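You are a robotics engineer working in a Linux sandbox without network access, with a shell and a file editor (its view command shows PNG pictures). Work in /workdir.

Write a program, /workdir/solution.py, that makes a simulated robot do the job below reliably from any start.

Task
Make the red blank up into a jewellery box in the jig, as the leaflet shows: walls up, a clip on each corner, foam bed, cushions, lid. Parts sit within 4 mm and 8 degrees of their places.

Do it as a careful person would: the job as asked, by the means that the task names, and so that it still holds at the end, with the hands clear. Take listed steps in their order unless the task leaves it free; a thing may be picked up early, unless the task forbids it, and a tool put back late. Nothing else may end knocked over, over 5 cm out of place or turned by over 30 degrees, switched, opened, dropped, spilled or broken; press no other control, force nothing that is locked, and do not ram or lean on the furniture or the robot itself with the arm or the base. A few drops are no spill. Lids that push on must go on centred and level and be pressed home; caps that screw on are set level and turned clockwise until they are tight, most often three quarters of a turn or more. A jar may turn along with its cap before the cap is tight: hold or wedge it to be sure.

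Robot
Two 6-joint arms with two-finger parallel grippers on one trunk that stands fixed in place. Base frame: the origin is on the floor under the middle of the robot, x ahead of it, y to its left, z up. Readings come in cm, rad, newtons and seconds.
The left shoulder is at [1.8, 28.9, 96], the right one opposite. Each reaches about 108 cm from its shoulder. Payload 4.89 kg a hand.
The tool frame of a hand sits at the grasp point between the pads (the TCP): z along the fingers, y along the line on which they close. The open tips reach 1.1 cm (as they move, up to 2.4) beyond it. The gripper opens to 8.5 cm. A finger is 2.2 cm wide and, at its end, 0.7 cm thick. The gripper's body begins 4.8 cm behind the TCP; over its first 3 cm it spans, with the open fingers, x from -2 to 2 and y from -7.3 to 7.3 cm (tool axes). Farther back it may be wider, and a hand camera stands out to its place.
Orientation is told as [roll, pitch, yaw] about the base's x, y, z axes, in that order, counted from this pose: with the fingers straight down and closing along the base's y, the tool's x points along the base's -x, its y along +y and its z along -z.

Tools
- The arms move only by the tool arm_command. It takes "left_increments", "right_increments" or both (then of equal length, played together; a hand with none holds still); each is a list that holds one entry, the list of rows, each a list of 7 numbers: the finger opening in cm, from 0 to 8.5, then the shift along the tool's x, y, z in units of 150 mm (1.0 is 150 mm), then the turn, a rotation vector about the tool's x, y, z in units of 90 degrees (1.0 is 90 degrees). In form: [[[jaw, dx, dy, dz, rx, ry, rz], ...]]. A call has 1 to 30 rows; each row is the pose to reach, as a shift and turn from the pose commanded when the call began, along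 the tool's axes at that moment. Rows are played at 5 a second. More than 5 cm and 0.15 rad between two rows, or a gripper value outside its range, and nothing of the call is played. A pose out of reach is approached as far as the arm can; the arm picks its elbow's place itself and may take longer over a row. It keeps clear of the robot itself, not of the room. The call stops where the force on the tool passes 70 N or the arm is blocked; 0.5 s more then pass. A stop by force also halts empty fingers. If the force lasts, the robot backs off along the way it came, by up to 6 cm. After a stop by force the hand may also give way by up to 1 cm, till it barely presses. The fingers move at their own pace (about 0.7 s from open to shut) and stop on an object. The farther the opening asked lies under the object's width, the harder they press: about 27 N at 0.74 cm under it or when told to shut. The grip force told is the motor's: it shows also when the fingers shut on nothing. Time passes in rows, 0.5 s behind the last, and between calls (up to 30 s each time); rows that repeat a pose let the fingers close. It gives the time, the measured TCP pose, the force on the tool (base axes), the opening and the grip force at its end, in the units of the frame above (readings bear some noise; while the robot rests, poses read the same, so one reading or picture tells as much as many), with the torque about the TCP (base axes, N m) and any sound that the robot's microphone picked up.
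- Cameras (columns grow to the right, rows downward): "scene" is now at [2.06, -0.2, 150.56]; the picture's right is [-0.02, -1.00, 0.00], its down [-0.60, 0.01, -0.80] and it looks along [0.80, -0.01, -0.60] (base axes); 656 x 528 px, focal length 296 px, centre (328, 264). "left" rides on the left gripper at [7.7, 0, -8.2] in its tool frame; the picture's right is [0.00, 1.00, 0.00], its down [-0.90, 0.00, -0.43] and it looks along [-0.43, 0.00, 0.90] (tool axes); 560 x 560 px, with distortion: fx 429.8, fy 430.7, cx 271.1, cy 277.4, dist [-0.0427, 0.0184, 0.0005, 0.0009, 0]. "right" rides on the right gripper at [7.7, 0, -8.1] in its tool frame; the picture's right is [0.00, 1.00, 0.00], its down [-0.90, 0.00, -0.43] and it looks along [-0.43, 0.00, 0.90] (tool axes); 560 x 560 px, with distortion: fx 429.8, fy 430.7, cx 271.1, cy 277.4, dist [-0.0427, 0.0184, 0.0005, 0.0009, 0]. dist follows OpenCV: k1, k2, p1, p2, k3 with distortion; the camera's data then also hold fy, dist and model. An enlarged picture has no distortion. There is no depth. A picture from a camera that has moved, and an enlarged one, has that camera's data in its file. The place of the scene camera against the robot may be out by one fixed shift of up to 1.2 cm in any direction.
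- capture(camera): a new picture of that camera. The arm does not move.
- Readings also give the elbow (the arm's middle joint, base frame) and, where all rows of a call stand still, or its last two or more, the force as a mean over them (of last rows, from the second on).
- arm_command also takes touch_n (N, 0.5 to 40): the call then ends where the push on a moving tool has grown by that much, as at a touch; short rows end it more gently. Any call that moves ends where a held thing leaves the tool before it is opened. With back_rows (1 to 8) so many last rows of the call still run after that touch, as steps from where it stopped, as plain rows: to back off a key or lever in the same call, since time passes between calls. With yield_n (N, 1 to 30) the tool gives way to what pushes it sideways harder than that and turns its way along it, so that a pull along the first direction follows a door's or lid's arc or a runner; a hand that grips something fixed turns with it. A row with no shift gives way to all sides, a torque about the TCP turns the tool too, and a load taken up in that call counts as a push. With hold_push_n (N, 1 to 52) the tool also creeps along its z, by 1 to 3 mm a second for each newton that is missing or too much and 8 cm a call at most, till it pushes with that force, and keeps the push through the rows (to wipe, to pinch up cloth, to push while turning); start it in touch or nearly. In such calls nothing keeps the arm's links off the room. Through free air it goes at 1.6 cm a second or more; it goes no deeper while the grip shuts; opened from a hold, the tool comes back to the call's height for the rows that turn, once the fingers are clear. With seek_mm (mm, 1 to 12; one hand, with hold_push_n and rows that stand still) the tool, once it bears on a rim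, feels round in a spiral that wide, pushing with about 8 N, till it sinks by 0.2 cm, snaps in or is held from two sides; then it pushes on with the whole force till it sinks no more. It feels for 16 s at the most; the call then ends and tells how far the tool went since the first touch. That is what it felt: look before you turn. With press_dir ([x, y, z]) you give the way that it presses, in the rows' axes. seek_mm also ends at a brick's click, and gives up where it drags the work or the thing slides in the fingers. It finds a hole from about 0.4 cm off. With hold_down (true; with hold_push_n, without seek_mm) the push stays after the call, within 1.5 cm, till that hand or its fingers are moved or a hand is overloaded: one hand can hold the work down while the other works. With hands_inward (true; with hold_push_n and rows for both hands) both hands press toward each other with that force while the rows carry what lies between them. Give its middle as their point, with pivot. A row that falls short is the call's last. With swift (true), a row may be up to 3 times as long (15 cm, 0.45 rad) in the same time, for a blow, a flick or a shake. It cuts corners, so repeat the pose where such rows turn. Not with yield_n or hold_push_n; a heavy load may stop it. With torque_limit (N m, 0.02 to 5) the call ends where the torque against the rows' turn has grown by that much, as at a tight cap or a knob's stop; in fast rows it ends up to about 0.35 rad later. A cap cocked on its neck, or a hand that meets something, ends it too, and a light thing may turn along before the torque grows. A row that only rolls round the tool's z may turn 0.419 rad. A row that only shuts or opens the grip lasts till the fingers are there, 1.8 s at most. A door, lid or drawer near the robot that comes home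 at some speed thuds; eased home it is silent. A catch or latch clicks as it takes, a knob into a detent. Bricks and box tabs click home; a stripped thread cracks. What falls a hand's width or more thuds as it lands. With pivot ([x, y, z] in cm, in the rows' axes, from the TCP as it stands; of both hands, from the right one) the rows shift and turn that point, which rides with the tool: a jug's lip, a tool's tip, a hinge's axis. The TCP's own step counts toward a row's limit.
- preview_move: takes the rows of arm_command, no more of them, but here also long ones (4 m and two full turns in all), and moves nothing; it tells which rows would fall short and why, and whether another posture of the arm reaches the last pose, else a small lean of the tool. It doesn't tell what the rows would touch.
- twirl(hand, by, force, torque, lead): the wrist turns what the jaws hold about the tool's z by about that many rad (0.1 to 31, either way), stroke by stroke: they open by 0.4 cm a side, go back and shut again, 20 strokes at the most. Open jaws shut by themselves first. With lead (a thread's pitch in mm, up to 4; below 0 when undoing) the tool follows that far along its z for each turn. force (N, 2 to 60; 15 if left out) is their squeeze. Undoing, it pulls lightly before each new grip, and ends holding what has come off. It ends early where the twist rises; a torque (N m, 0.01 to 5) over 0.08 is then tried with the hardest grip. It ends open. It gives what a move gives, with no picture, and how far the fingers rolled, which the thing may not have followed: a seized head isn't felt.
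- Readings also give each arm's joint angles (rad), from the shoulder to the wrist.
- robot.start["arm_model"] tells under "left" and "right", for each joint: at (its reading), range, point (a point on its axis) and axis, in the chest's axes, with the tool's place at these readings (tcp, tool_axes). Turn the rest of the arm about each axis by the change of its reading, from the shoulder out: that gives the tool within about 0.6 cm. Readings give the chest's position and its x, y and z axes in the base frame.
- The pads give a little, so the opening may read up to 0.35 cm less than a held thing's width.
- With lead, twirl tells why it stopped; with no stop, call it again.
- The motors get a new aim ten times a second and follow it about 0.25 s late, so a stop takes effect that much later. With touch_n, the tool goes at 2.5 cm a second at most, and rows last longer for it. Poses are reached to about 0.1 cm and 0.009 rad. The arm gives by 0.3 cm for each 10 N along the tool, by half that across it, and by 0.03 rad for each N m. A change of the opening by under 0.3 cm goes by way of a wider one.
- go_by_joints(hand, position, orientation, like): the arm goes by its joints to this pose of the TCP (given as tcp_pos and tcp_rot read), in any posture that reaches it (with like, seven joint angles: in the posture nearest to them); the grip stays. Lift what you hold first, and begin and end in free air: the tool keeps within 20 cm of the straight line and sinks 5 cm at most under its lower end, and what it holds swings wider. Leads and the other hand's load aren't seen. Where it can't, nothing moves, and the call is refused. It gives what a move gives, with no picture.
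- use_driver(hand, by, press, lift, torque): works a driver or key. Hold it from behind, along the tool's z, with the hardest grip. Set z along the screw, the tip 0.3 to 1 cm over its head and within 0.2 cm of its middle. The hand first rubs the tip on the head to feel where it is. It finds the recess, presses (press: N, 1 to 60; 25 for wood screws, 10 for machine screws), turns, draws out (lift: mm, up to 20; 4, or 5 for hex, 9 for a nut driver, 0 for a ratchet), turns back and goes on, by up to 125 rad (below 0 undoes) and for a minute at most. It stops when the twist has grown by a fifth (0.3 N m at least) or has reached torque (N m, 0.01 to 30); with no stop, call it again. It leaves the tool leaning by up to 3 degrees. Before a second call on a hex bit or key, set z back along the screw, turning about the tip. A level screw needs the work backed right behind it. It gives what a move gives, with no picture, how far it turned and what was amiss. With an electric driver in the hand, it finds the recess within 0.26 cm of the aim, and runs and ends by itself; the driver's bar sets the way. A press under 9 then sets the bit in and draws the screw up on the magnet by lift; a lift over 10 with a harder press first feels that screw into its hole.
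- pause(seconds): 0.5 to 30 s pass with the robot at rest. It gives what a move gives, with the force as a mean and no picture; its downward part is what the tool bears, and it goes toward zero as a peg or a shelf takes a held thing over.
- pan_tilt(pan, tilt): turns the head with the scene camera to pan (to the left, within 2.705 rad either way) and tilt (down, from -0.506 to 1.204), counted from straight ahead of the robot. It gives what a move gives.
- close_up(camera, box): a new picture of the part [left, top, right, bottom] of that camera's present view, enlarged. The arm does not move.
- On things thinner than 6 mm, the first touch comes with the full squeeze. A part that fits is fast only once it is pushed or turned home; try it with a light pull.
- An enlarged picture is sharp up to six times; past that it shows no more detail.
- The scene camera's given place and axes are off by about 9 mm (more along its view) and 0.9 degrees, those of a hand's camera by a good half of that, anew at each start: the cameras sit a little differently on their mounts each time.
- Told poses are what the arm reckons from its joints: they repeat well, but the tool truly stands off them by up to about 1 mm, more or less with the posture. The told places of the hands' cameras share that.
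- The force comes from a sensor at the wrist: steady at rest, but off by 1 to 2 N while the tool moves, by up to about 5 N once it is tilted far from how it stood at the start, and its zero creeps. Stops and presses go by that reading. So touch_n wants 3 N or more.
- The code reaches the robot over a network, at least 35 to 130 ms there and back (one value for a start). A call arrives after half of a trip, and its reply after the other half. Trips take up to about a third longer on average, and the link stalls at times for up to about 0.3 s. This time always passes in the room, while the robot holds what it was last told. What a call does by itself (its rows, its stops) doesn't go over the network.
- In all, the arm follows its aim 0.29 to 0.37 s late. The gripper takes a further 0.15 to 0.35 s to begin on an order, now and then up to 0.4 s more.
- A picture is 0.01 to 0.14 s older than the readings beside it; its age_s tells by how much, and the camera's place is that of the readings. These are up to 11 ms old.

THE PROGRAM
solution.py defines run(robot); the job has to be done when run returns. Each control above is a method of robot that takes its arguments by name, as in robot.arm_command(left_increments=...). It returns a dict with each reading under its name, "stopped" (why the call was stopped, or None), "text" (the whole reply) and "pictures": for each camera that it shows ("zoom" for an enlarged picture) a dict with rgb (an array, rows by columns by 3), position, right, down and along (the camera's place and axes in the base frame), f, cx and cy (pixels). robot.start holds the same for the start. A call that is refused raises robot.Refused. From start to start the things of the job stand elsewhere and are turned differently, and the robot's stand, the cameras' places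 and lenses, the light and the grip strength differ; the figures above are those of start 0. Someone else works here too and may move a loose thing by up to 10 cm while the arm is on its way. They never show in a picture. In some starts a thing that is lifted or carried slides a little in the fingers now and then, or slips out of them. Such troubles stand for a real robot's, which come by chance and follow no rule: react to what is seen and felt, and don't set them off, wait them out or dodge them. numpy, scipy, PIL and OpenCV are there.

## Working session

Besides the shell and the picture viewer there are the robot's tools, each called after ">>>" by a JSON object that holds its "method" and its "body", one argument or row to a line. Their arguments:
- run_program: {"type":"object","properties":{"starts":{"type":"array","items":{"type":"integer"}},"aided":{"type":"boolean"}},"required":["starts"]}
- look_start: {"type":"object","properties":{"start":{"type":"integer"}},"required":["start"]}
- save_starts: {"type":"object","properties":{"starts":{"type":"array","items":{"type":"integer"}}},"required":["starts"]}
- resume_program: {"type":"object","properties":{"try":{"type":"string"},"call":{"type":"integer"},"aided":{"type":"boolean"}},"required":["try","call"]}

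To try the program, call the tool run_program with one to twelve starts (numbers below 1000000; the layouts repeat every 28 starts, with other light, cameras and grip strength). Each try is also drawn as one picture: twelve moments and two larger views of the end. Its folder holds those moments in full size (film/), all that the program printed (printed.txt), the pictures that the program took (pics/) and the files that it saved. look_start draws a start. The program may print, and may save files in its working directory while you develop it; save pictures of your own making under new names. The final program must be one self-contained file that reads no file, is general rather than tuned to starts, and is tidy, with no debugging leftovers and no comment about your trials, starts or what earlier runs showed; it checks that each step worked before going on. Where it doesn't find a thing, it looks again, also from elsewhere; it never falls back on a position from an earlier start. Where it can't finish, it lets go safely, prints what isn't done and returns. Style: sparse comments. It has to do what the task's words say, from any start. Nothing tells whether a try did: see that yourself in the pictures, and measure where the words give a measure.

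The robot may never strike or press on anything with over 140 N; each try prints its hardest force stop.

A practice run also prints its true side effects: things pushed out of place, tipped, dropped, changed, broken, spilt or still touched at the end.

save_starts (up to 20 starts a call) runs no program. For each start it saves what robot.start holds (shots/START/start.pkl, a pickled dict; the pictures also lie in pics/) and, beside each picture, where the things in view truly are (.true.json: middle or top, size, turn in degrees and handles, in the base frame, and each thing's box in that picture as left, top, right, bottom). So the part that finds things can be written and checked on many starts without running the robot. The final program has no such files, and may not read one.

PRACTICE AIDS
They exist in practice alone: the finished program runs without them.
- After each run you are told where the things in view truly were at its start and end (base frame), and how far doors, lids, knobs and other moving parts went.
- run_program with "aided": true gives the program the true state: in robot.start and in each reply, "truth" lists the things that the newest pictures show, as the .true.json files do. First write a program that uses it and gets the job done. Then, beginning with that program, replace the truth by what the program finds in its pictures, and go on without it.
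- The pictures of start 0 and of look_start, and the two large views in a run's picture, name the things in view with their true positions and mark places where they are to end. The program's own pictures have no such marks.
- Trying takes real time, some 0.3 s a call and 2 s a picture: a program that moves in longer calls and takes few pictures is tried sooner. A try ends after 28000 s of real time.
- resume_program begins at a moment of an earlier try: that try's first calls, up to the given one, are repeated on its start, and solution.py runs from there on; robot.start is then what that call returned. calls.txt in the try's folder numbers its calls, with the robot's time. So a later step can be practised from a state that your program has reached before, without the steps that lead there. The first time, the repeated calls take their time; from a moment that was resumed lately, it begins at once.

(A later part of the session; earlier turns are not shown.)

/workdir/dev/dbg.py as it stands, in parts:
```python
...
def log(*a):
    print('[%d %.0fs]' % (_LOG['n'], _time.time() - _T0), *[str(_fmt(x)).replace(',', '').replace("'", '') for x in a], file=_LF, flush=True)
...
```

>>> {"method": "run_program", "body": {
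  "starts": [56,57,60,61,64,68,72,75,77,78,80,83],
  "aided": true
}}

```text
start 56: the program ran to its end; ended at 908 s after 416 calls; force stops 0; side effects: none; picture: runs/020_start56/film.png
truly, at the start (base frame, cm): red tray blank middle [84.2, 9.0, 77.1], turned -90.0 degrees; corner clip middle [70.9, -11.7, 73.8], turned -165.0 degrees; corner clip middle [93.7, -39.7, 75.2], turned 28.0 degrees; corner clip middle [75.5, -4.3, 75.2], turned -116.0 degrees; corner clip middle [86.1, -26.1, 75.2], turned -93.0 degrees; foam bed middle [80.3, -45.8, 75.2], turned 110.0 degrees; ring cushion middle [99.5, -34.2, 75.0], turned 103.0 degrees; ring cushion middle [87.4, -31.8, 75.7], turned 104.0 degrees; ribboned lid middle [84.5, 31.0, 76.1], turned -173.0 degrees; red tray blank near wall middle [77.7, 9.0, 77.1], turned to -0.0 degrees (shut 90.0, open 0.0); red tray blank left wall middle [84.2, 17.0, 77.1], turned to -0.0 degrees (shut 90.0, open 0.0); red tray blank right wall middle [84.2, 1.0, 77.1], turned to -0.0 degrees (shut 90.0, open 0.0); red tray blank far wall middle [90.7, 9.0, 77.1], turned to -0.0 degrees (shut 90.0, open 0.0); plywood board middle [84.2, -9.0, 75.0], turned -90.0 degrees; forming jig middle [86.2, -11.5, 75.7], turned -90.0 degrees
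truly, at the end (base frame, cm): red tray blank middle [86.3, -11.5, 75.3], turned -90.0 degrees; corner clip middle [90.5, -5.8, 77.7], turned 0.0 degrees; corner clip middle [81.9, -5.7, 77.8], turned 90.0 degrees; corner clip middle [81.9, -17.3, 77.8], turned 180.0 degrees; foam bed middle [86.1, -11.6, 76.2], turned 90.0 degrees; ring cushion middle [99.5, -34.2, 75.0], turned 103.0 degrees; ring cushion middle [86.1, -14.2, 76.8], turned 90.0 degrees; ribboned lid middle [84.5, 31.0, 76.1], turned -173.0 degrees; kitchen scale tare button middle [29.5, -64.0, 73.9], slid to -0.0 (shut 0.0, open 0.2); kitchen scale middle [35.0, -72.6, 72.9], turned 180.0 degrees
truly, parts that move: red tray blank near wall turns from 90 (shut) to 0 (open) degrees: -0 at the start, -0 to 90.3 on the way, 85.2 at the end; red tray blank left wall turns from 90 (shut) to 0 (open) degrees: -0 at the start, -0 to 89.4 on the way, 89.1 at the end; red tray blank right wall turns from 90 (shut) to 0 (open) degrees: -0 at the start, -0 to 87.3 on the way, 85.7 at the end; red tray blank far wall turns from 90 (shut) to 0 (open) degrees: -0 at the start, -0 to 90.7 on the way, 88.7 at the end; front right blank near short wall turns from 0 (shut) to 90 (open) degrees: 0 at the start, 0 to 0 on the way, 0 at the end; front right blank right long wall turns from 0 (shut) to 90 (open) degrees: 0 at the start, 0 to 0 on the way, 0 at the end; front left blank near short wall turns from 0 (shut) to 90 (open) degrees: 0 at the start, 0 to 0 on the way, 0 at the end; kitchen scale tare button slides from 0 (shut) to 2 (open) mm: -0 at the start, -0 to -0 on the way, -0 at the end
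Stopped: can't multiply sequence by non-int of type 'numpy.bool'. Not done: cushions, lid.

start 57: the program ran to its end; ended at 1096 s after 533 calls; force stops 0; side effects: none; picture: runs/020_start57/film.png
truly, at the start (base frame, cm): red tray blank middle [84.2, -1.0, 77.1], turned -90.0 degrees; corner clip middle [97.0, -49.3, 74.2], turned -90.0 degrees; corner clip middle [76.4, -27.5, 75.2], turned 43.0 degrees; corner clip middle [97.3, -44.1, 74.2], turned -111.0 degrees; corner clip middle [87.3, -40.7, 75.2], turned 73.0 degrees; foam bed middle [90.2, -59.4, 75.2], turned 177.0 degrees; ring cushion middle [81.5, -35.0, 75.7], turned -101.0 degrees; ring cushion middle [99.3, -22.8, 75.8], turned -87.0 degrees; ribboned lid middle [85.9, 17.1, 76.1], turned -22.0 degrees; red tray blank near wall middle [77.7, -1.0, 77.1], turned to -0.0 degrees (shut 90.0, open 0.0); red tray blank left wall middle [84.2, 7.0, 77.1], turned to -0.0 degrees (shut 90.0, open 0.0); red tray blank right wall middle [84.2, -9.0, 77.1], turned to -0.0 degrees (shut 90.0, open 0.0)
truly, at the end (base frame, cm): red tray blank middle [86.3, -21.5, 75.3], turned -90.0 degrees; ribboned lid middle [86.2, -21.5, 79.0], turned 90.0 degrees
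truly, parts that move: red tray blank near wall turns from 90 (shut) to 0 (open) degrees: -0 at the start, -0 to 90 on the way, 85.4 at the end; red tray blank left wall turns from 90 (shut) to 0 (open) degrees: -0 at the start, -0 to 90.2 on the way, 86.5 at the end; red tray blank right wall turns from 90 (shut) to 0 (open) degrees: -0 at the start, -0 to 89.2 on the way, 88.3 at the end; red tray blank far wall turns from 90 (shut) to 0 (open) degrees: -0 at the start, -0 to 89.7 on the way, 88.5 at the end; front right blank near short wall turns from 0 (shut) to 90 (open) degrees: 0 at the start, 0 to 0 on the way, 0 at the end; front right blank right long wall turns from 0 (shut) to 90 (open) degrees: 0 at the start, 0 to 0 on the way, 0 at the end; front left blank near short wall turns from 0 (shut) to 90 (open) degrees: 0 at the start, 0 to 0 on the way, 0 at the end; front left blank left long wall turns from 0 (shut) to 90 (open) degrees: 0 at the start, 0 to 0 on the way, 0 at the end
The box is made up.

start 60: the program ran to its end; ended at 786 s after 354 calls; force stops 0; side effects: none; picture: runs/020_start60/film.png
truly, at the start (base frame, cm): red tray blank middle [79.2, 19.0, 77.1], turned -90.0 degrees; corner clip middle [88.7, -31.6, 75.2], turned 1.0 degrees; corner clip middle [81.4, -24.8, 75.2], turned 73.0 degrees; corner clip middle [97.7, 5.4, 73.8], turned -75.0 degrees; corner clip middle [95.1, -5.2, 74.4], turned -129.0 degrees; foam bed middle [75.9, -39.8, 75.2], turned 32.0 degrees; ring cushion middle [88.8, -16.5, 75.7], turned 103.0 degrees; ring cushion middle [70.2, -20.6, 75.7], turned -92.0 degrees; ribboned lid middle [81.5, 44.8, 75.9], turned 133.0 degrees; red tray blank near wall middle [72.7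, 19.0, 77.1], turned to -0.0 degrees (shut 90.0, open 0.0); forming jig middle [81.2, -1.5, 75.7], turned -90.0 degrees; red tray blank left wall middle [79.2, 27.0, 77.1], turned to -0.0 degrees (shut 90.0, open 0.0); plywood board middle [79.2, 1.0, 75.0], turned -90.0 degrees; red tray blank right wall middle [79.2, 11.0, 77.1], turned to -0.0 degrees (shut 90.0, open 0.0)
truly, at the end (base frame, cm): red tray blank middle [81.3, -1.5, 75.4], turned -90.0 degrees; corner clip middle [76.9, 4.3, 77.9], turned 90.0 degrees; corner clip middle [76.9, -7.3, 77.7], turned 180.0 degrees; corner clip middle [97.7, 5.4, 73.8], turned -75.0 degrees; foam bed middle [75.9, -39.8, 75.2], turned 32.0 degrees; ring cushion middle [88.8, -16.5, 75.7], turned 103.0 degrees; ring cushion middle [70.2, -20.6, 75.7], turned -92.0 degrees; ribboned lid middle [81.5, 44.8, 75.9], turned 133.0 degrees; kitchen scale middle [30.0, -62.6, 72.9], turned 180.0 degrees; kitchen scale tare button middle [24.5, -54.0, 73.9], slid to -0.0 (shut 0.0, open 0.2)
truly, parts that move: red tray blank near wall turns from 90 (shut) to 0 (open) degrees: -0 at the start, -0 to 90.4 on the way, 85 at the end; red tray blank left wall turns from 90 (shut) to 0 (open) degrees: -0 at the start, -0 to 91.3 on the way, 86.2 at the end; red tray blank right wall turns from 90 (shut) to 0 (open) degrees: -0 at the start, -0 to 88.4 on the way, 87.9 at the end; red tray blank far wall turns from 90 (shut) to 0 (open) degrees: -0 at the start, -0 to 89.4 on the way, 88.4 at the end; front right blank near short wall turns from 0 (shut) to 90 (open) degrees: 0 at the start, 0 to 0 on the way, 0 at the end; front right blank right long wall turns from 0 (shut) to 90 (open) degrees: 0 at the start, 0 to 0 on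 the way, 0 at the end; kitchen scale tare button slides from 0 (shut) to 2 (open) mm: -0 at the start, -0 to -0 on the way, -0 at the end; front left blank near short wall turns from 0 (shut) to 90 (open) degrees: 0 at the start, 0 to 0 on the way, 0 at the end
Stopped: can't multiply sequence by non-int of type 'numpy.bool'. Not done: clips, foam bed, cushions, lid.

start 61: the program ran to its end; ended at 1037 s after 476 calls; force stops 0; side effects: none; picture: runs/020_start61/film.png
truly, at the start (base frame, cm): red tray blank middle [79.2, 14.0, 77.1], turned -90.0 degrees; corner clip middle [87.1, -34.3, 75.2], turned 93.0 degrees; corner clip middle [69.0, -16.1, 75.2], turned -52.0 degrees; corner clip middle [92.4, -18.3, 74.4], turned 124.0 degrees; corner clip middle [71.0, -10.6, 75.2], turned 59.0 degrees; foam bed middle [79.2, -37.5, 75.2], turned -90.0 degrees; ring cushion middle [70.1, -39.1, 75.7], turned -14.0 degrees; ring cushion middle [76.8, -49.6, 74.8], turned 80.0 degrees; ribboned lid middle [74.4, 33.5, 76.1], turned 108.0 degrees; red tray blank near wall middle [72.7, 14.0, 77.1], turned to -0.0 degrees (shut 90.0, open 0.0); red tray blank left wall middle [79.2, 22.0, 77.1], turned to -0.0 degrees (shut 90.0, open 0.0); red tray blank right wall middle [79.2, 6.0, 77.1], turned to -0.0 degrees (shut 90.0, open 0.0); small packing box middle [100.5, -41.0, 76.5], turned -90.0 degrees; red tray blank far wall middle [85.7, 14.0, 77.1], turned to -0.0 degrees (shut 90.0, open 0.0); forming jig middle [81.2, -6.5, 75.7], turned -90.0 degrees; maroon box lid middle [99.0, -21.0, 73.8], turned -93.0 degrees
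truly, at the end (base frame, cm): red tray blank middle [81.3, -6.5, 75.3], turned -90.0 degrees; corner clip middle [77.0, -0.8, 77.7], turned 90.0 degrees; ribboned lid middle [81.3, -6.6, 79.0], turned -90.0 degrees; kitchen scale middle [30.0, -67.6, 72.9], turned 180.0 degrees
truly, parts that move: red tray blank near wall turns from 90 (shut) to 0 (open) degrees: -0 at the start, -0 to 90.3 on the way, 86.7 at the end; red tray blank left wall turns from 90 (shut) to 0 (open) degrees: -0 at the start, -0 to 89.2 on the way, 89.2 at the end; red tray blank right wall turns from 90 (shut) to 0 (open) degrees: -0 at the start, -0 to 88.8 on the way, 85.7 at the end; red tray blank far wall turns from 90 (shut) to 0 (open) degrees: -0 at the start, -0 to 88 on the way, 87.3 at the end; front right blank near short wall turns from 0 (shut) to 90 (open) degrees: 0 at the start, 0 to 0 on the way, 0 at the end; front right blank right long wall turns from 0 (shut) to 90 (open) degrees: 0 at the start, 0 to 0 on the way, 0 at the end; front left blank near short wall turns from 0 (shut) to 90 (open) degrees: 0 at the start, 0 to 0 on the way, 0 at the end; front left blank left long wall turns from 0 (shut) to 90 (open) degrees: 0 at the start, 0 to 0 on the way, 0 at the end
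The box is made up.

start 64: the program ran to its end; ended at 1084 s after 524 calls; force stops 0; side effects: none; picture: runs/020_start64/film.png
truly, at the start (base frame, cm): red tray blank middle [84.2, 9.0, 77.1], turned -90.0 degrees; corner clip middle [75.6, -13.7, 75.2], turned 25.0 degrees; corner clip middle [97.1, -10.7, 74.6], turned 102.0 degrees; corner clip middle [72.9, -22.1, 74.1], turned -26.0 degrees; corner clip middle [95.0, -36.9, 75.2], turned 66.0 degrees; foam bed middle [78.1, -43.5, 75.2], turned -155.0 degrees; ring cushion middle [79.7, -30.5, 75.7], turned 100.0 degrees; ring cushion middle [99.2, -29.6, 75.8], turned -51.0 degrees; ribboned lid middle [90.2, 29.2, 76.1], turned -154.0 degrees; red tray blank near wall middle [77.7, 9.0, 77.1], turned to -0.0 degrees (shut 90.0, open 0.0); red tray blank left wall middle [84.2, 17.0, 77.1], turned to -0.0 degrees (shut 90.0, open 0.0); red tray blank right wall middle [84.2, 1.0, 77.1], turned to -0.0 degrees (shut 90.0, open 0.0); red tray blank far wall middle [90.7, 9.0, 77.1], turned to -0.0 degrees (shut 90.0, open 0.0)
truly, at the end (base frame, cm): red tray blank middle [86.4, -11.4, 76.4], turned -89.0 degrees; corner clip middle [80.6, -4.3, 78.1], turned 75.0 degrees; corner clip middle [80.7, -18.5, 77.9], turned 170.0 degrees; corner clip middle [88.4, -35.5, 75.6], turned -120.0 degrees; foam bed middle [78.1, -43.5, 75.2], turned -155.0 degrees; ring cushion middle [79.7, -30.5, 75.7], turned 100.0 degrees; ring cushion middle [99.2, -29.6, 75.8], turned -51.0 degrees; ribboned lid middle [90.3, 29.2, 76.1], turned -154.0 degrees; kitchen scale tare button middle [29.5, -64.0, 73.9], slid to -0.0 (shut 0.0, open 0.2); kitchen scale middle [35.0, -72.6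, 72.9], turned 180.0 degrees
truly, parts that move: red tray blank near wall turns from 90 (shut) to 0 (open) degrees: -0 at the start, -0 to 90.1 on the way, 48.9 at the end; red tray blank left wall turns from 90 (shut) to 0 (open) degrees: -0 at the start, -0 to 93.1 on the way, 84 at the end; red tray blank right wall turns from 90 (shut) to 0 (open) degrees: -0 at the start, -0 to 97.4 on the way, 55.1 at the end; red tray blank far wall turns from 90 (shut) to 0 (open) degrees: -0 at the start, -0 to 90 on the way, 51.3 at the end; front right blank near short wall turns from 0 (shut) to 90 (open) degrees: 0 at the start, 0 to 0 on the way, 0 at the end; front right blank right long wall turns from 0 (shut) to 90 (open) degrees: 0 at the start, 0 to 0 on the way, 0 at the end; kitchen scale tare button slides from 0 (shut) to 2 (open) mm: -0 at the start, -0 to -0 on the way, -0 at the end; front left blank near short wall turns from 0 (shut) to 90 (open) degrees: 0 at the start, 0 to 0 on the way, 0 at the end
Stopped: a clip could not be picked up. Not done: clips, foam bed, cushions, lid.

start 68: the program ran to its end; ended at 1024 s after 493 calls; force stops 1, the hardest at 70 N; side effects: none; picture: runs/020_start68/film.png
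truly, at the start (base frame, cm): red tray blank middle [84.2, 14.0, 77.1], turned -90.0 degrees; corner clip middle [100.9, -9.6, 74.0], turned 75.0 degrees; corner clip middle [101.0, -26.2, 74.0], turned 89.0 degrees; corner clip middle [76.0, 3.5, 75.2], turned -138.0 degrees; corner clip middle [78.1, -44.1, 75.2], turned 8.0 degrees; foam bed middle [88.1, -36.8, 75.2], turned -16.0 degrees; ring cushion middle [75.6, -33.4, 75.7], turned 43.0 degrees; ring cushion middle [74.1, -14.4, 75.7], turned -20.0 degrees; ribboned lid middle [81.1, 36.7, 76.1], turned 172.0 degrees; red tray blank near wall middle [77.7, 14.0, 77.1], turned to -0.0 degrees (shut 90.0, open 0.0); red tray blank left wall middle [84.2, 22.0, 77.1], turned to -0.0 degrees (shut 90.0, open 0.0); red tray blank right wall middle [84.2, 6.0, 77.1], turned to -0.0 degrees (shut 90.0, open 0.0); forming jig middle [86.2, -6.5, 75.7], turned -90.0 degrees; plywood board middle [84.2, -4.0, 75.0], turned -90.0 degrees
truly, at the end (base frame, cm): red tray blank middle [86.3, -6.5, 75.3], turned -90.0 degrees; corner clip middle [90.5, -0.8, 77.7], turned 0.0 degrees; corner clip middle [81.8, -0.8, 77.7], turned 90.0 degrees; corner clip middle [81.8, -12.4, 77.7], turned -180.0 degrees; foam bed middle [86.2, -6.6, 76.2], turned -90.0 degrees; ring cushion middle [75.6, -33.4, 75.7], turned 43.0 degrees; ring cushion middle [74.1, -14.4, 75.7], turned -20.0 degrees; ribboned lid middle [81.1, 36.7, 76.1], turned 172.0 degrees; kitchen scale tare button middle [29.5, -59.0, 73.9], slid to -0.0 (shut 0.0, open 0.2); kitchen scale middle [35.0, -67.6, 72.9], turned 180.0 degrees
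truly, parts that move: red tray blank near wall turns from 90 (shut) to 0 (open) degrees: -0 at the start, -0 to 89.9 on the way, 85 at the end; red tray blank left wall turns from 90 (shut) to 0 (open) degrees: -0 at the start, -0 to 90.3 on the way, 89.1 at the end; red tray blank right wall turns from 90 (shut) to 0 (open) degrees: -0 at the start, -0 to 89.4 on the way, 85.6 at the end; red tray blank far wall turns from 90 (shut) to 0 (open) degrees: -0 at the start, -0 to 91.8 on the way, 88.9 at the end; front right blank near short wall turns from 0 (shut) to 90 (open) degrees: 0 at the start, 0 to 0 on the way, 0 at the end; front right blank right long wall turns from 0 (shut) to 90 (open) degrees: 0 at the start, 0 to 0 on the way, 0 at the end; front left blank near short wall turns from 0 (shut) to 90 (open) degrees: 0 at the start, 0 to 0 on the way, 0 at the end; front left blank left long wall turns from 0 (shut) to 90 (open) degrees: 0 at the start, 0 to 0 on the way, 0 at the end
Stopped: a cushion was not found. Not done: cushions, lid.

start 72: the program ran to its end; ended at 624 s after 298 calls; force stops 0; side effects: none; picture: runs/020_start72/film.png
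truly, at the start (base frame, cm): red tray blank middle [79.2, 19.0, 77.1], turned -90.0 degrees; corner clip middle [95.2, -21.4, 74.1], turned -162.0 degrees; corner clip middle [83.7, -37.3, 75.2], turned -29.0 degrees; corner clip middle [89.0, -33.9, 75.2], turned 104.0 degrees; corner clip middle [84.2, -14.0, 75.2], turned -115.0 degrees; foam bed middle [73.2, -35.4, 75.2], turned -173.0 degrees; ring cushion middle [72.4, -14.9, 75.7], turned 18.0 degrees; ring cushion middle [69.3, -6.8, 75.7], turned -108.0 degrees; ribboned lid middle [78.1, 45.0, 75.8], turned -88.0 degrees; red tray blank near wall middle [72.7, 19.0, 77.1], turned to -0.0 degrees (shut 90.0, open 0.0); red tray blank left wall middle [79.2, 27.0, 77.1], turned to -0.0 degrees (shut 90.0, open 0.0); forming jig middle [81.2, -1.5, 75.7], turned -90.0 degrees; red tray blank right wall middle [79.2, 11.0, 77.1], turned to -0.0 degrees (shut 90.0, open 0.0); plywood board middle [79.2, 1.0, 75.0], turned -90.0 degrees; red tray blank far wall middle [85.7, 19.0, 77.1], turned to -0.0 degrees (shut 90.0, open 0.0); small packing box middle [100.5, -36.0, 76.5], turned -90.0 degrees
truly, at the end (base frame, cm): red tray blank middle [81.3, -1.5, 75.4], turned -90.0 degrees; corner clip middle [95.2, -21.4, 74.1], turned -162.0 degrees; corner clip middle [76.9, 4.3, 77.9], turned 90.0 degrees; corner clip middle [76.9, -7.3, 77.7], turned -180.0 degrees; foam bed middle [73.2, -35.4, 75.2], turned -173.0 degrees; ring cushion middle [72.4, -14.9, 75.7], turned 18.0 degrees; ring cushion middle [69.3, -6.8, 75.7], turned -108.0 degrees; ribboned lid middle [78.1, 45.0, 75.8], turned -88.0 degrees; kitchen scale middle [30.0, -62.6, 72.9], turned 180.0 degrees
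truly, parts that move: red tray blank near wall turns from 90 (shut) to 0 (open) degrees: -0 at the start, -0 to 90.1 on the way, 84.7 at the end; red tray blank left wall turns from 90 (shut) to 0 (open) degrees: -0 at the start, -0 to 88.6 on the way, 84.9 at the end; red tray blank right wall turns from 90 (shut) to 0 (open) degrees: -0 at the start, -0 to 89 on the way, 89 at the end; red tray blank far wall turns from 90 (shut) to 0 (open) degrees: -0 at the start, -0 to 89.7 on the way, 88.6 at the end; front right blank near short wall turns from 0 (shut) to 90 (open) degrees: 0 at the start, 0 to 0 on the way, 0 at the end; front right blank right long wall turns from 0 (shut) to 90 (open) degrees: 0 at the start, 0 to 0 on the way, 0 at the end; front left blank near short wall turns from 0 (shut) to 90 (open) degrees: 0 at the start, 0 to 0 on the way, 0 at the end; front left blank left long wall turns from 0 (shut) to 90 (open) degrees: 0 at the start, 0 to 0 on the way, 0 at the end
Stopped: a clip could not be picked up. Not done: clips, foam bed, cushions, lid.

start 75: the program ran to its end; ended at 613 s after 287 calls; force stops 1, the hardest at 70 N; side effects: none; picture: runs/020_start75/film.png
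truly, at the start (base frame, cm): red tray blank middle [74.2, 9.0, 77.1], turned -90.0 degrees; corner clip middle [63.5, -8.1, 75.2], turned -9.0 degrees; corner clip middle [90.0, -4.9, 73.5], turned 172.0 degrees; corner clip middle [86.8, -13.2, 74.0], turned 84.0 degrees; corner clip middle [70.8, -28.4, 75.2], turned -49.0 degrees; foam bed middle [77.2, -43.0, 75.2], turned 149.0 degrees; ring cushion middle [89.5, -27.7, 75.5], turned 58.0 degrees; ring cushion middle [64.2, -44.2, 75.7], turned 34.0 degrees; ribboned lid middle [82.3, 32.4, 75.8], turned -83.0 degrees; red tray blank near wall middle [67.7, 9.0, 77.1], turned to -0.0 degrees (shut 90.0, open 0.0); red tray blank left wall middle [74.2, 17.0, 77.1], turned to -0.0 degrees (shut 90.0, open 0.0); red tray blank right wall middle [74.2, 1.0, 77.1], turned to -0.0 degrees (shut 90.0, open 0.0); red tray blank far wall middle [80.7, 9.0, 77.1], turned to -0.0 degrees (shut 90.0, open 0.0); forming jig middle [76.2, -11.5, 75.7], turned -90.0 degrees; plywood board middle [74.2, -9.0, 75.0], turned -90.0 degrees
truly, at the end (base frame, cm): red tray blank middle [76.2, -11.5, 75.4], turned -90.0 degrees; corner clip middle [72.0, -5.6, 77.7], turned 90.0 degrees; corner clip middle [90.0, -4.9, 73.5], turned 172.0 degrees; corner clip middle [86.8, -13.2, 74.0], turned 82.0 degrees; corner clip middle [71.9, -17.2, 77.7], turned 180.0 degrees; foam bed middle [77.2, -43.0, 75.2], turned 149.0 degrees; ring cushion middle [89.5, -27.7, 75.5], turned 58.0 degrees; ring cushion middle [64.2, -44.2, 75.7], turned 34.0 degrees; ribboned lid middle [82.3, 32.4, 75.8], turned -83.0 degrees
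truly, parts that move: red tray blank near wall turns from 90 (shut) to 0 (open) degrees: -0 at the start, -0 to 89.7 on the way, 88.6 at the end; red tray blank left wall turns from 90 (shut) to 0 (open) degrees: -0 at the start, -0 to 89.1 on the way, 86.1 at the end; red tray blank right wall turns from 90 (shut) to 0 (open) degrees: -0 at the start, -0 to 88.9 on the way, 88.3 at the end; red tray blank far wall turns from 90 (shut) to 0 (open) degrees: -0 at the start, -0 to 86.1 on the way, 84.1 at the end; front right blank near short wall turns from 0 (shut) to 90 (open) degrees: 0 at the start, 0 to 0 on the way, 0 at the end; front right blank right long wall turns from 0 (shut) to 90 (open) degrees: 0 at the start, 0 to 0 on the way, 0 at the end; front left blank near short wall turns from 0 (shut) to 90 (open) degrees: 0 at the start, 0 to 0 on the way, 0 at the end; front left blank left long wall turns from 0 (shut) to 90 (open) degrees: 0 at the start, 0 to 0 on the way, 0 at the end
Stopped: can't multiply sequence by non-int of type 'numpy.bool'. Not done: clips, foam bed, cushions, lid.

start 77: the program ran to its end; ended at 715 s after 337 calls; force stops 0; side effects: none; picture: runs/020_start77/film.png
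truly, at the start (base frame, cm): red tray blank middle [84.2, -1.0, 77.1], turned -90.0 degrees; corner clip middle [96.9, -37.2, 74.5], turned 125.0 degrees; corner clip middle [90.1, -40.8, 75.2], turned -40.0 degrees; corner clip middle [73.9, -13.2, 75.2], turned 145.0 degrees; corner clip middle [74.4, -49.9, 75.2], turned -61.0 degrees; foam bed middle [81.8, -62.0, 74.9], turned 85.0 degrees; ring cushion middle [75.4, -22.8, 75.7], turned -160.0 degrees; ring cushion middle [93.8, -48.5, 75.7], turned -157.0 degrees; ribboned lid middle [85.3, 20.1, 76.1], turned 171.0 degrees; red tray blank near wall middle [77.7, -1.0, 77.1], turned to -0.0 degrees (shut 90.0, open 0.0); red tray blank left wall middle [84.2, 7.0, 77.1], turned to -0.0 degrees (shut 90.0, open 0.0); red tray blank right wall middle [84.2, -9.0, 77.1], turned to -0.0 degrees (shut 90.0, open 0.0); red tray blank far wall middle [90.7, -1.0, 77.1], turned to -0.0 degrees (shut 90.0, open 0.0)
truly, at the end (base frame, cm): red tray blank middle [86.2, -21.5, 75.4], turned -90.0 degrees; corner clip middle [96.9, -37.2, 74.4], turned 125.0 degrees; corner clip middle [82.0, -27.3, 77.8], turned 180.0 degrees; foam bed middle [81.8, -62.0, 74.9], turned 85.0 degrees; ring cushion middle [75.4, -22.8, 75.7], turned -160.0 degrees; ring cushion middle [93.8, -48.5, 75.7], turned -157.0 degrees; ribboned lid middle [85.3, 20.1, 76.1], turned 171.0 degrees
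truly, parts that move: red tray blank near wall turns from 90 (shut) to 0 (open) degrees: -0 at the start, -0 to 89.9 on the way, 88.6 at the end; red tray blank left wall turns from 90 (shut) to 0 (open) degrees: -0 at the start, -0 to 94 on the way, 89.5 at the end; red tray blank right wall turns from 90 (shut) to 0 (open) degrees: -0 at the start, -0 to 92.9 on the way, 85 at the end; red tray blank far wall turns from 90 (shut) to 0 (open) degrees: -0 at the start, -0 to 89.2 on the way, 85 at the end; front right blank near short wall turns from 0 (shut) to 90 (open) degrees: 0 at the start, 0 to 0 on the way, 0 at the end; front right blank right long wall turns from 0 (shut) to 90 (open) degrees: 0 at the start, 0 to 0 on the way, 0 at the end; front left blank near short wall turns from 0 (shut) to 90 (open) degrees: 0 at the start, 0 to 0 on the way, 0 at the end; front left blank left long wall turns from 0 (shut) to 90 (open) degrees: 0 at the start, 0 to 0 on the way, 0 at the end
Stopped: can't multiply sequence by non-int of type 'numpy.bool'. Not done: clips, foam bed, cushions, lid.

start 78: the program ran to its end; ended at 1018 s after 474 calls; force stops 1, the hardest at 70 N; side effects: none; picture: runs/020_start78/film.png
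truly, at the start (base frame, cm): red tray blank middle [84.2, 9.0, 77.1], turned -90.0 degrees; corner clip middle [74.9, -23.9, 75.2], turned -87.0 degrees; corner clip middle [103.9, -26.8, 74.4], turned -53.0 degrees; corner clip middle [92.3, -45.8, 75.2], turned 51.0 degrees; corner clip middle [93.4, -22.8, 75.2], turned -163.0 degrees; foam bed middle [79.7, -44.0, 75.2], turned 51.0 degrees; ring cushion middle [73.0, -18.0, 75.7], turned -4.0 degrees; ring cushion middle [82.1, -32.9, 75.7], turned 86.0 degrees; ribboned lid middle [86.2, 30.1, 76.1], turned 129.0 degrees; red tray blank near wall middle [77.7, 9.0, 77.1], turned to -0.0 degrees (shut 90.0, open 0.0); red tray blank left wall middle [84.2, 17.0, 77.1], turned to -0.0 degrees (shut 90.0, open 0.0); forming jig middle [86.2, -11.5, 75.7], turned -90.0 degrees; plywood board middle [84.2, -9.0, 75.0], turned -90.0 degrees; red tray blank far wall middle [90.7, 9.0, 77.1], turned to -0.0 degrees (shut 90.0, open 0.0); red tray blank right wall middle [84.2, 1.0, 77.1], turned to -0.0 degrees (shut 90.0, open 0.0); front left blank near short wall middle [98.5, 20.6, 73.1], turned to 0.0 degrees (shut 0.0, open 90.0)
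truly, at the end (base frame, cm): red tray blank middle [86.3, -11.5, 75.3], turned -90.0 degrees; ribboned lid middle [86.2, -11.5, 79.0], turned -90.0 degrees; kitchen scale tare button middle [29.5, -64.0, 73.9], slid to -0.0 (shut 0.0, open 0.2); kitchen scale middle [35.0, -72.6, 72.9], turned 180.0 degrees
truly, parts that move: red tray blank near wall turns from 90 (shut) to 0 (open) degrees: -0 at the start, -0 to 89.4 on the way, 85.4 at the end; red tray blank left wall turns from 90 (shut) to 0 (open) degrees: -0 at the start, -0 to 90.6 on the way, 88.9 at the end; red tray blank far wall turns from 90 (shut) to 0 (open) degrees: -0 at the start, -0 to 90.3 on the way, 88.6 at the end; red tray blank right wall turns from 90 (shut) to 0 (open) degrees: -0 at the start, -0 to 89 on the way, 85.8 at the end; front left blank near short wall turns from 0 (shut) to 90 (open) degrees: 0 at the start, 0 to 0 on the way, 0 at the end; front right blank near short wall turns from 0 (shut) to 90 (open) degrees: 0 at the start, 0 to 0 on the way, 0 at the end; front right blank right long wall turns from 0 (shut) to 90 (open) degrees: 0 at the start, 0 to 0 on the way, 0 at the end; front left blank left long wall turns from 0 (shut) to 90 (open) degrees: 0 at the start, 0 to 0 on the way, 0 at the end
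The box is made up.

start 80: the program ran to its end; ended at 838 s after 394 calls; force stops 0; side effects: none; picture: runs/020_start80/film.png
truly, at the start (base frame, cm): red tray blank middle [79.2, 19.0, 77.1], turned -90.0 degrees; corner clip middle [69.4, 7.5, 75.2], turned 156.0 degrees; corner clip middle [79.1, -19.9, 75.2], turned -175.0 degrees; corner clip middle [89.7, -25.8, 75.0], turned -95.0 degrees; corner clip middle [68.1, -22.4, 74.1], turned -179.0 degrees; foam bed middle [82.6, -37.2, 75.2], turned 140.0 degrees; ring cushion middle [94.4, -19.2, 75.9], turned 72.0 degrees; ring cushion middle [98.1, -1.2, 75.0], turned -22.0 degrees; ribboned lid middle [76.8, 39.5, 76.1], turned 170.0 degrees; red tray blank near wall middle [72.7, 19.0, 77.1], turned to -0.0 degrees (shut 90.0, open 0.0); red tray blank left wall middle [79.2, 27.0, 77.1], turned to -0.0 degrees (shut 90.0, open 0.0); red tray blank right wall middle [79.2, 11.0, 77.1], turned to -0.0 degrees (shut 90.0, open 0.0); red tray blank far wall middle [85.7, 19.0, 77.1], turned to -0.0 degrees (shut 90.0, open 0.0); forming jig middle [81.2, -1.5, 75.7], turned -90.0 degrees
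truly, at the end (base frame, cm): red tray blank middle [81.3, -1.5, 75.3], turned -90.0 degrees; corner clip middle [76.9, -7.4, 77.7], turned -180.0 degrees; corner clip middle [76.9, 4.2, 77.7], turned 90.0 degrees; corner clip middle [85.5, -7.3, 77.7], turned -90.0 degrees; corner clip middle [85.5, 4.2, 77.7], turned 0.0 degrees; foam bed middle [81.1, -1.4, 76.2], turned 90.0 degrees; ring cushion middle [81.1, -4.3, 76.8], turned 90.0 degrees; ring cushion middle [77.6, -31.8, 76.2], turned 33.0 degrees; ribboned lid middle [76.8, 39.5, 76.1], turned 170.0 degrees; kitchen scale middle [30.0, -62.6, 72.9], turned 180.0 degrees
truly, parts that move: red tray blank near wall turns from 90 (shut) to 0 (open) degrees: -0 at the start, -0 to 90.3 on the way, 85.3 at the end; red tray blank left wall turns from 90 (shut) to 0 (open) degrees: -0 at the start, -0 to 89.3 on the way, 88.9 at the end; red tray blank right wall turns from 90 (shut) to 0 (open) degrees: -0 at the start, -0 to 89.2 on the way, 85.8 at the end; red tray blank far wall turns from 90 (shut) to 0 (open) degrees: -0 at the start, -0 to 90.5 on the way, 88.6 at the end; front right blank near short wall turns from 0 (shut) to 90 (open) degrees: 0 at the start, 0 to 0 on the way, 0 at the end; front right blank right long wall turns from 0 (shut) to 90 (open) degrees: 0 at the start, 0 to 0 on the way, 0 at the end; front left blank near short wall turns from 0 (shut) to 90 (open) degrees: 0 at the start, 0 to 0 on the way, 0 at the end; front left blank left long wall turns from 0 (shut) to 90 (open) degrees: 0 at the start, 0 to 0 on the way, 0 at the end
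Stopped: can't multiply sequence by non-int of type 'numpy.bool'. Not done: cushions, lid.

start 83: the program ran to its end; ended at 622 s after 287 calls; force stops 0; side effects: none; picture: runs/020_start83/film.png
truly, at the start (base frame, cm): red tray blank middle [84.2, 4.0, 77.1], turned -90.0 degrees; corner clip middle [90.5, -28.7, 75.2], turned 27.0 degrees; corner clip middle [97.8, -29.0, 74.0], turned -3.0 degrees; corner clip middle [73.1, -10.7, 75.2], turned -2.0 degrees; corner clip middle [76.1, -30.0, 75.2], turned -109.0 degrees; foam bed middle [83.6, -51.5, 75.2], turned 91.0 degrees; ring cushion middle [99.5, -7.3, 74.5], turned 107.0 degrees; ring cushion middle [97.7, -35.1, 75.9], turned -66.0 degrees; ribboned lid middle [90.7, 26.0, 75.9], turned 123.0 degrees; forming jig middle [86.2, -16.5, 75.7], turned -90.0 degrees; plywood board middle [84.2, -14.0, 75.0], turned -90.0 degrees; red tray blank right wall middle [84.2, -4.0, 77.1], turned to -0.0 degrees (shut 90.0, open 0.0); red tray blank near wall middle [77.7, 4.0, 77.1], turned to -0.0 degrees (shut 90.0, open 0.0); maroon box lid middle [104.0, -31.0, 73.8], turned -93.0 degrees; red tray blank left wall middle [84.2, 12.0, 77.1], turned to -0.0 degrees (shut 90.0, open 0.0); taped tray middle [104.0, -16.5, 73.9], turned -86.0 degrees
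truly, at the end (base frame, cm): red tray blank middle [86.2, -16.5, 75.4], turned -90.0 degrees; corner clip middle [82.0, -22.3, 77.9], turned 180.0 degrees; corner clip middle [97.8, -29.0, 74.0], turned -3.0 degrees; corner clip middle [90.6, -10.7, 77.8], turned 0.0 degrees; corner clip middle [82.0, -10.7, 77.7], turned 90.0 degrees; foam bed middle [83.6, -51.5, 75.2], turned 91.0 degrees; ring cushion middle [99.5, -7.3, 74.5], turned 107.0 degrees; ring cushion middle [97.7, -35.1, 75.9], turned -66.0 degrees; ribboned lid middle [90.7, 26.0, 75.8], turned 123.0 degrees; kitchen scale tare button middle [29.5, -69.0, 73.9], slid to -0.0 (shut 0.0, open 0.2)
truly, parts that move: red tray blank right wall turns from 90 (shut) to 0 (open) degrees: -0 at the start, -0 to 88.2 on the way, 85.1 at the end; red tray blank near wall turns from 90 (shut) to 0 (open) degrees: -0 at the start, -0 to 89.6 on the way, 87.3 at the end; red tray blank left wall turns from 90 (shut) to 0 (open) degrees: -0 at the start, -0 to 91.4 on the way, 88.9 at the end; red tray blank far wall turns from 90 (shut) to 0 (open) degrees: -0 at the start, -0 to 90 on the way, 86.1 at the end; front right blank near short wall turns from 0 (shut) to 90 (open) degrees: 0 at the start, 0 to 0 on the way, 0 at the end; front right blank right long wall turns from 0 (shut) to 90 (open) degrees: -0 at the start, -0 to -0 on the way, -0 at the end; front left blank near short wall turns from 0 (shut) to 90 (open) degrees: 0 at the start, 0 to 0 on the way, 0 at the end; front left blank left long wall turns from 0 (shut) to 90 (open) degrees: 0 at the start, 0 to 0 on the way, 0 at the end
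Stopped: can't multiply sequence by non-int of type 'numpy.bool'. Not done: clips, foam bed, cushions, lid.
```

```bash
cd /workdir; cat > dev/lg.sh <<'EOF'
#!/bin/bash
# lg.sh run_dir from_pattern [width]
cut -c1-400 /workdir/runs/$1/log.txt | sed -n "/$2/,\$p" | grep -v -E "descend|lower |  first|^\[[0-9]+ [0-9]+s\] tray" | sed -E 's/ [0-9]+s\]/]/; s/stopped in row ([0-9]+) \((right|left) hand\)/stop\1/; s/the force on the tool changed by as much.*/touch/; s/\[\[\[far ([0-9.]+)\] \[left ([0-9.]+)\] \[near ([0-9.]+)\] \[right ([0-9.]+)\]\]/W \1 \2 \3 \4/; s/([0-9]\.[0-9]{2})[0-9]/\1/g' | cut -c1-${3:-190}
EOF
chmod +x dev/lg.sh; for s in 56 60 75 77 80 83; do echo "== $s"; dev/lg.sh 020_start$s . | grep -B9 FAILED | grep -v FAILED; done
```

```text
== 56
[391] seated cushion [3.33 0.88] [-0.05 0.02 0.01] 0.00 [ERR [0.02 -0.08 -0.05] 0 90.0] W 88.8 89.1 85.2 85.7 [[[86.3 -11.5 75.3] -90.0 0]]]
[397] inspect cushion [13.30 -22.66 -0.10] [[3.64 0.93 35] [3.60 0.93 35]] [ERR [0.0 0.02 -0.1] 33 103.0]
[397] plan 36.90 12 [-5.0 -30.0 1.12] width 2.7 leans 0.98 0.26 strains 21.11 0.01
[399] take cushion [2.93 0.95] [-0.03 0.01 0.00] [ERR [-0.03 0.03 -0.1] 33 103.0]
[401]    right [95.86 -30.85 77.82] [0.97 0.15 -2.7] F [-2.3 -0.5 3.6] gap 3.63 0.0 stop5: touch
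[409] inspect cushion [13.29 -22.68 -0.07] [[3.61 0.93 35] [3.56 0.93 35]] [ERR [-0.0 0.02 -0.12] 33 103.0]
[409] plan 38.08 12 [-5.0 -30.0 1.12] width 2.7 leans 0.98 0.26 strains 22.28 0.01
[411] take cushion [3.18 0.91] [-0.01 0.03 -0.00] [ERR [-0.02 0.05 -0.13] 33 103.0]
[413]    right [95.87 -30.81 77.76] [-0.98 -0.15 0.44] F [-1.1 -0.2 4.6] gap 3.61 0.0 stop5: touch
== 60
[329] seated clip [5.54 0.71] [0.07 -0.07 0.04] 0.01 [ERR [-0.15 0.18 0.02] 1 -90.0] W 88.4 86.2 85.0 87.9 [[[81.3 -1.5 75.4] -90.0 1]]]
[335] inspect clip [16.48 6.92 -1.19] [[7.75 0.90 179] [1.89 0.82 6]] [ERR [-0.04 0.06 0.05] 180 -75.0]
[335] plan 44.29 17 [-3.0 -25.0 0.12] width 2.4 leans 0.51 0.52 strains 22.65 0.00
[337] take clip [5.79 0.88] [-0.01 0.02 -0.00] [ERR [-0.05 0.09 0.05] 180 -75.0]
[339]    right [96.51 5.22 77.17] [0.0 -0.51 0.26] F [-0.7 3.3 -1.2] gap 3.2 0.2 stop8: touch
[347] inspect clip [16.49 6.91 -1.21] [[8.19 0.90 180] [2.21 0.82 4]] [ERR [-0.04 0.08 0.04] 180 -75.0]
[347] plan 44.68 17 [-3.0 -25.0 0.12] width 2.4 leans 0.51 0.52 strains 23.62 0.00
[349] take clip [6.00 0.87] [-0.00 0.00 -0.00] [ERR [-0.05 0.08 0.04] 180 -75.0]
[351]    right [96.06 5.02 77.21] [0.00 -0.51 0.26] F [-0.4 3.4 -1.6] gap 3.16 0.1 stop7: touch
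== 75
[257] pushed True [0.01 -0.09 -0.07] [0.7 0.0 3.0] W 84.8 86.1 88.6 88.3 [[[76.2 -11.5 75.4] -90.0 1]]] [ERR [-0.06 -0.05 -0.22] 3 90.0]
[265] seated clip [3.87 0.77] [-0.11 0.15 0.04] 0.01 [ERR [0.04 -0.13 -0.15] 1 90.0] W 84.7 86.1 88.6 88.3 [[[76.2 -11.5 75.4] -90.0 1]]]
[271] inspect clip [13.71 6.68 -1.68] [[3.21 0.96 89] [0.93 0.88 89]] [ERR [-0.04 0.16 -0.28] 90 172.0]
[271] plan 91.75 7 [0.0 -16.0 0.12] width 2.4 leans 0.90 1.04 strains 77.50 0.30
[273] take clip [0.53 0.87] [0.05 0.00 0.00] [ERR [0.01 0.17 -0.27] 90 172.0]
[279] inspect clip [13.72 6.66 -1.67] [[2.93 0.96 90] [1.04 0.88 92]] [ERR [-0.06 0.17 -0.26] 90 172.0]
[279] plan 87.98 7 [0.0 -16.0 0.12] width 2.4 leans 0.90 1.04 strains 73.74 0.30
[282] take clip [-0.41 0.86] [0.05 0.00 0.00] [ERR [0.0 0.18 -0.26] 90 172.0]
[284]    right [86.89 -1.45 76.9] [0.85 -0.36 -2.09] F [3.9 1.1 2.4] gap 3.17 0.0 stop3: touch
== 77
[311] seated clip [4.72 0.80] [-0.04 -0.01 0.01] 0.01 [ERR [0.05 -0.06 0.08] 0 90.0] W 85.0 89.5 88.6 85.0 [[[86.2 -21.5 75.4] -90.0 0]]]
[317] inspect clip [10.68 -15.65 -0.66] [[4.71 0.93 42] [2.32 0.97 139]] [ERR [-0.01 -0.03 0.1] 41 125.0]
[317] plan 29.97 7 [-7.0 -21.0 0.12] width 2.4 leans 0.65 1.04 strains 16.89 0.11
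[319] take clip [5.05 0.97] [0.04 -0.03 -0.00] [ERR [0.04 -0.07 0.09] 41 125.0]
[321]    right [96.38 -40.35 78.86] [-0.51 0.41 -2.77] F [0.9 0.4 0.7] gap 3.2 0.1 stop4: touch
[329] inspect clip [10.69 -15.67 -0.63] [[4.86 0.93 42] [2.66 0.97 139]] [ERR [-0.0 -0.03 0.05] 41 125.0]
[329] plan 30.81 7 [-7.0 -21.0 0.12] width 2.4 leans 0.64 1.04 strains 17.74 0.11
[332] take clip [5.46 0.97] [0.02 -0.03 -0.00] [ERR [0.02 -0.06 0.05] 41 125.0]
[334]    right [96.46 -40.1 78.58] [-0.51 0.40 -2.76] F [0.4 1.3 1.6] gap 3.2 0.0 stop4: touch
== 80
[374] inspect cushion [16.91 0.31 -0.12] [[3.51 0.92 90] [3.46 0.91 90]] [ERR [0.05 0.01 -0.12] 90 -22.0]
[374] plan 14.96 12 [-4.0 -30.0 1.12] width 2.7 leans 0.52 0.52 strains 1.07 0.01
[376] take cushion [3.66 0.92] [-0.01 0.02 0.00] [ERR [0.04 0.04 -0.12] 90 -22.0]
[379] gripped 2.7 2.73 [0.6 0.3 -1.7]
[381] in hand cushion [2.32 2.18 1.10 0.18 0.00 0.43] [-0.12 0.00 0.03] [0.0 0.00 -0.0] [ERR [-0.09 0.29 -0.07] 90 30.0]
[383]    right [78.86 -33.89 77.71] [0.0 -0.52 2.10] F [0.6 1.3 -0.4] gap 2.73 33.0 stop5: touch
[391] inspect cushion [-3.98 -30.00 1.12] [[4.25 0.85 89] [4.24 0.85 89]] [ERR [0.04 0.03 -0.07] 90 33.0]
[391] plan 11.07 7 [-4.0 -30.0 0.67] width 6.3 leans 0.51 1.04 strains 0.23 0.10
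[393] take cushion [4.96 0.36] [-0.01 -0.02 0.00] [ERR [0.03 0.01 -0.07] 90 33.0]
== 83
[260] seated clip [5.17 0.80] [-0.07 0.09 0.07] 0.01 [ERR [0.07 -0.17 0.04] 0 90.0] W 86.1 88.9 87.6 85.5 [[[86.2 -16.5 75.4] -90.0 0]]]
[266] inspect clip [11.56 -12.50 -1.02] [[2.81 0.94 89] [1.46 0.91 91]] [ERR [0.03 -0.09 0.03] 90 -3.0]
[266] plan 62.26 7 [-7.0 -22.0 0.12] width 2.4 leans 0.71 1.04 strains 48.64 0.30
[269] take clip [1.29 0.83] [-0.03 0.01 -0.00] [ERR [-0.01 -0.08 0.03] 90 -3.0]
[271]    right [95.66 -31.16 77.68] [-0.59 -0.42 1.79] F [1.6 -0.4 2.5] gap 3.2 0.1 stop5: touch
[279] inspect clip [11.59 -12.52 -1.06] [[2.40 0.92 90] [1.39 0.89 90]] [ERR [0.03 -0.06 0.06] 90 -3.0]
[279] plan 61.56 7 [-7.0 -22.0 0.12] width 2.4 leans 0.73 1.04 strains 47.90 0.30
[282] take clip [1.32 0.79] [-0.02 -0.02 -0.00] [ERR [0.0 -0.08 0.05] 90 -3.0]
[284]    right [95.45 -31.37 77.72] [-0.60 -0.44 1.81] F [1.7 0.2 2.6] gap 3.24 0.1 stop5: touch
```

```bash
cd /workdir; echo == 72; dev/lg.sh 020_start72 . | grep -B6 FAILED; echo == 68; dev/lg.sh 020_start68 . | grep -E "cushion" | head -30
```

```text
== 72
[272] take clip [6.29 0.95] [-0.01 0.03 0.0] [ERR [-0.06 0.09 0.18] 0 -116.0]
[275] gripped 0.72 0.68 [-0.2 0.1 0.0]
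[277] in hand clip [3.87 3.73 3.57 3.58 1.86 3.33] [-0.04 0.00 -0.02] [0.0 0.02 0.0] [ERR [-0.0 0.1 0.15] 1 -90.0]
[283] pushed True [0.00 -0.05 -0.00] [1.0 0.0 2.4] W 89.7 85.0 84.7 89.0 [[[81.3 -1.5 75.4] -90.0 1]]] [ERR [0.03 0.04 0.13] 2 -90.0]
[291] seated clip [5.64 0.71] [0.06 -0.03 0.00] 0.01 [ERR [-0.12 0.04 0.13] 1 -90.0] W 88.6 84.9 84.7 89.0 [[[81.3 -1.5 75.4] -90.0 1]]]
[297] inspect clip [14.02 -19.91 -1.03] [[3.08 0.93 90] [1.03 0.92 91]] [ERR [0.02 -0.01 0.06] 90 -162.0]
[297] FAILED Traceback (most recent call last):
== 68
[43] inspect cushion [-12.11 -8.10 0.0] [[3.44 0.91 2] [0.72 0.88 25]] [ERR [0.04 -0.03 0.06] 0 -20.0]
[49] inspect cushion [-10.79 -27.20 0.0] [[1.46 0.90 58] [0.99 0.93 83]] [ERR [0.19 0.1 0.35] 0 43.0]
[398] inspect cushion [-12.10 -7.90 0.69] [[0.74 0.88 25] [0.45 0.93 82]] [ERR [0.06 0.25 0.55] 0 -20.0]
[408] inspect cushion [-11.99 -7.88 0.7] [[0.91 0.88 28] [0.50 0.94 91]] [ERR [0.03 0.18 0.67] 0 -20.0]
[433] inspect cushion [-12.01 -7.77 0.7] [[0.96 0.87 26] [0.63 0.94 100]] [ERR [0.03 0.18 0.74] 0 -20.0]
[450] inspect cushion [-15.24 54.69 0.7] [] []
[475] inspect cushion [-12.25 -8.12 0.7] [[0.78 0.93 75] [0.68 0.93 75]] [ERR [0.02 -0.03 -0.07] 0 -20.0]
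[492] inspect cushion [-15.24 33.76 0.7] [] []
  File "solution.py" line 1521 in fit_cushions
    self.assemble(CUSHION cushion_grasps() seats rests lambda *a: self.lower(*a 1.6))
<run_path>.Trouble: a cushion was not found
```

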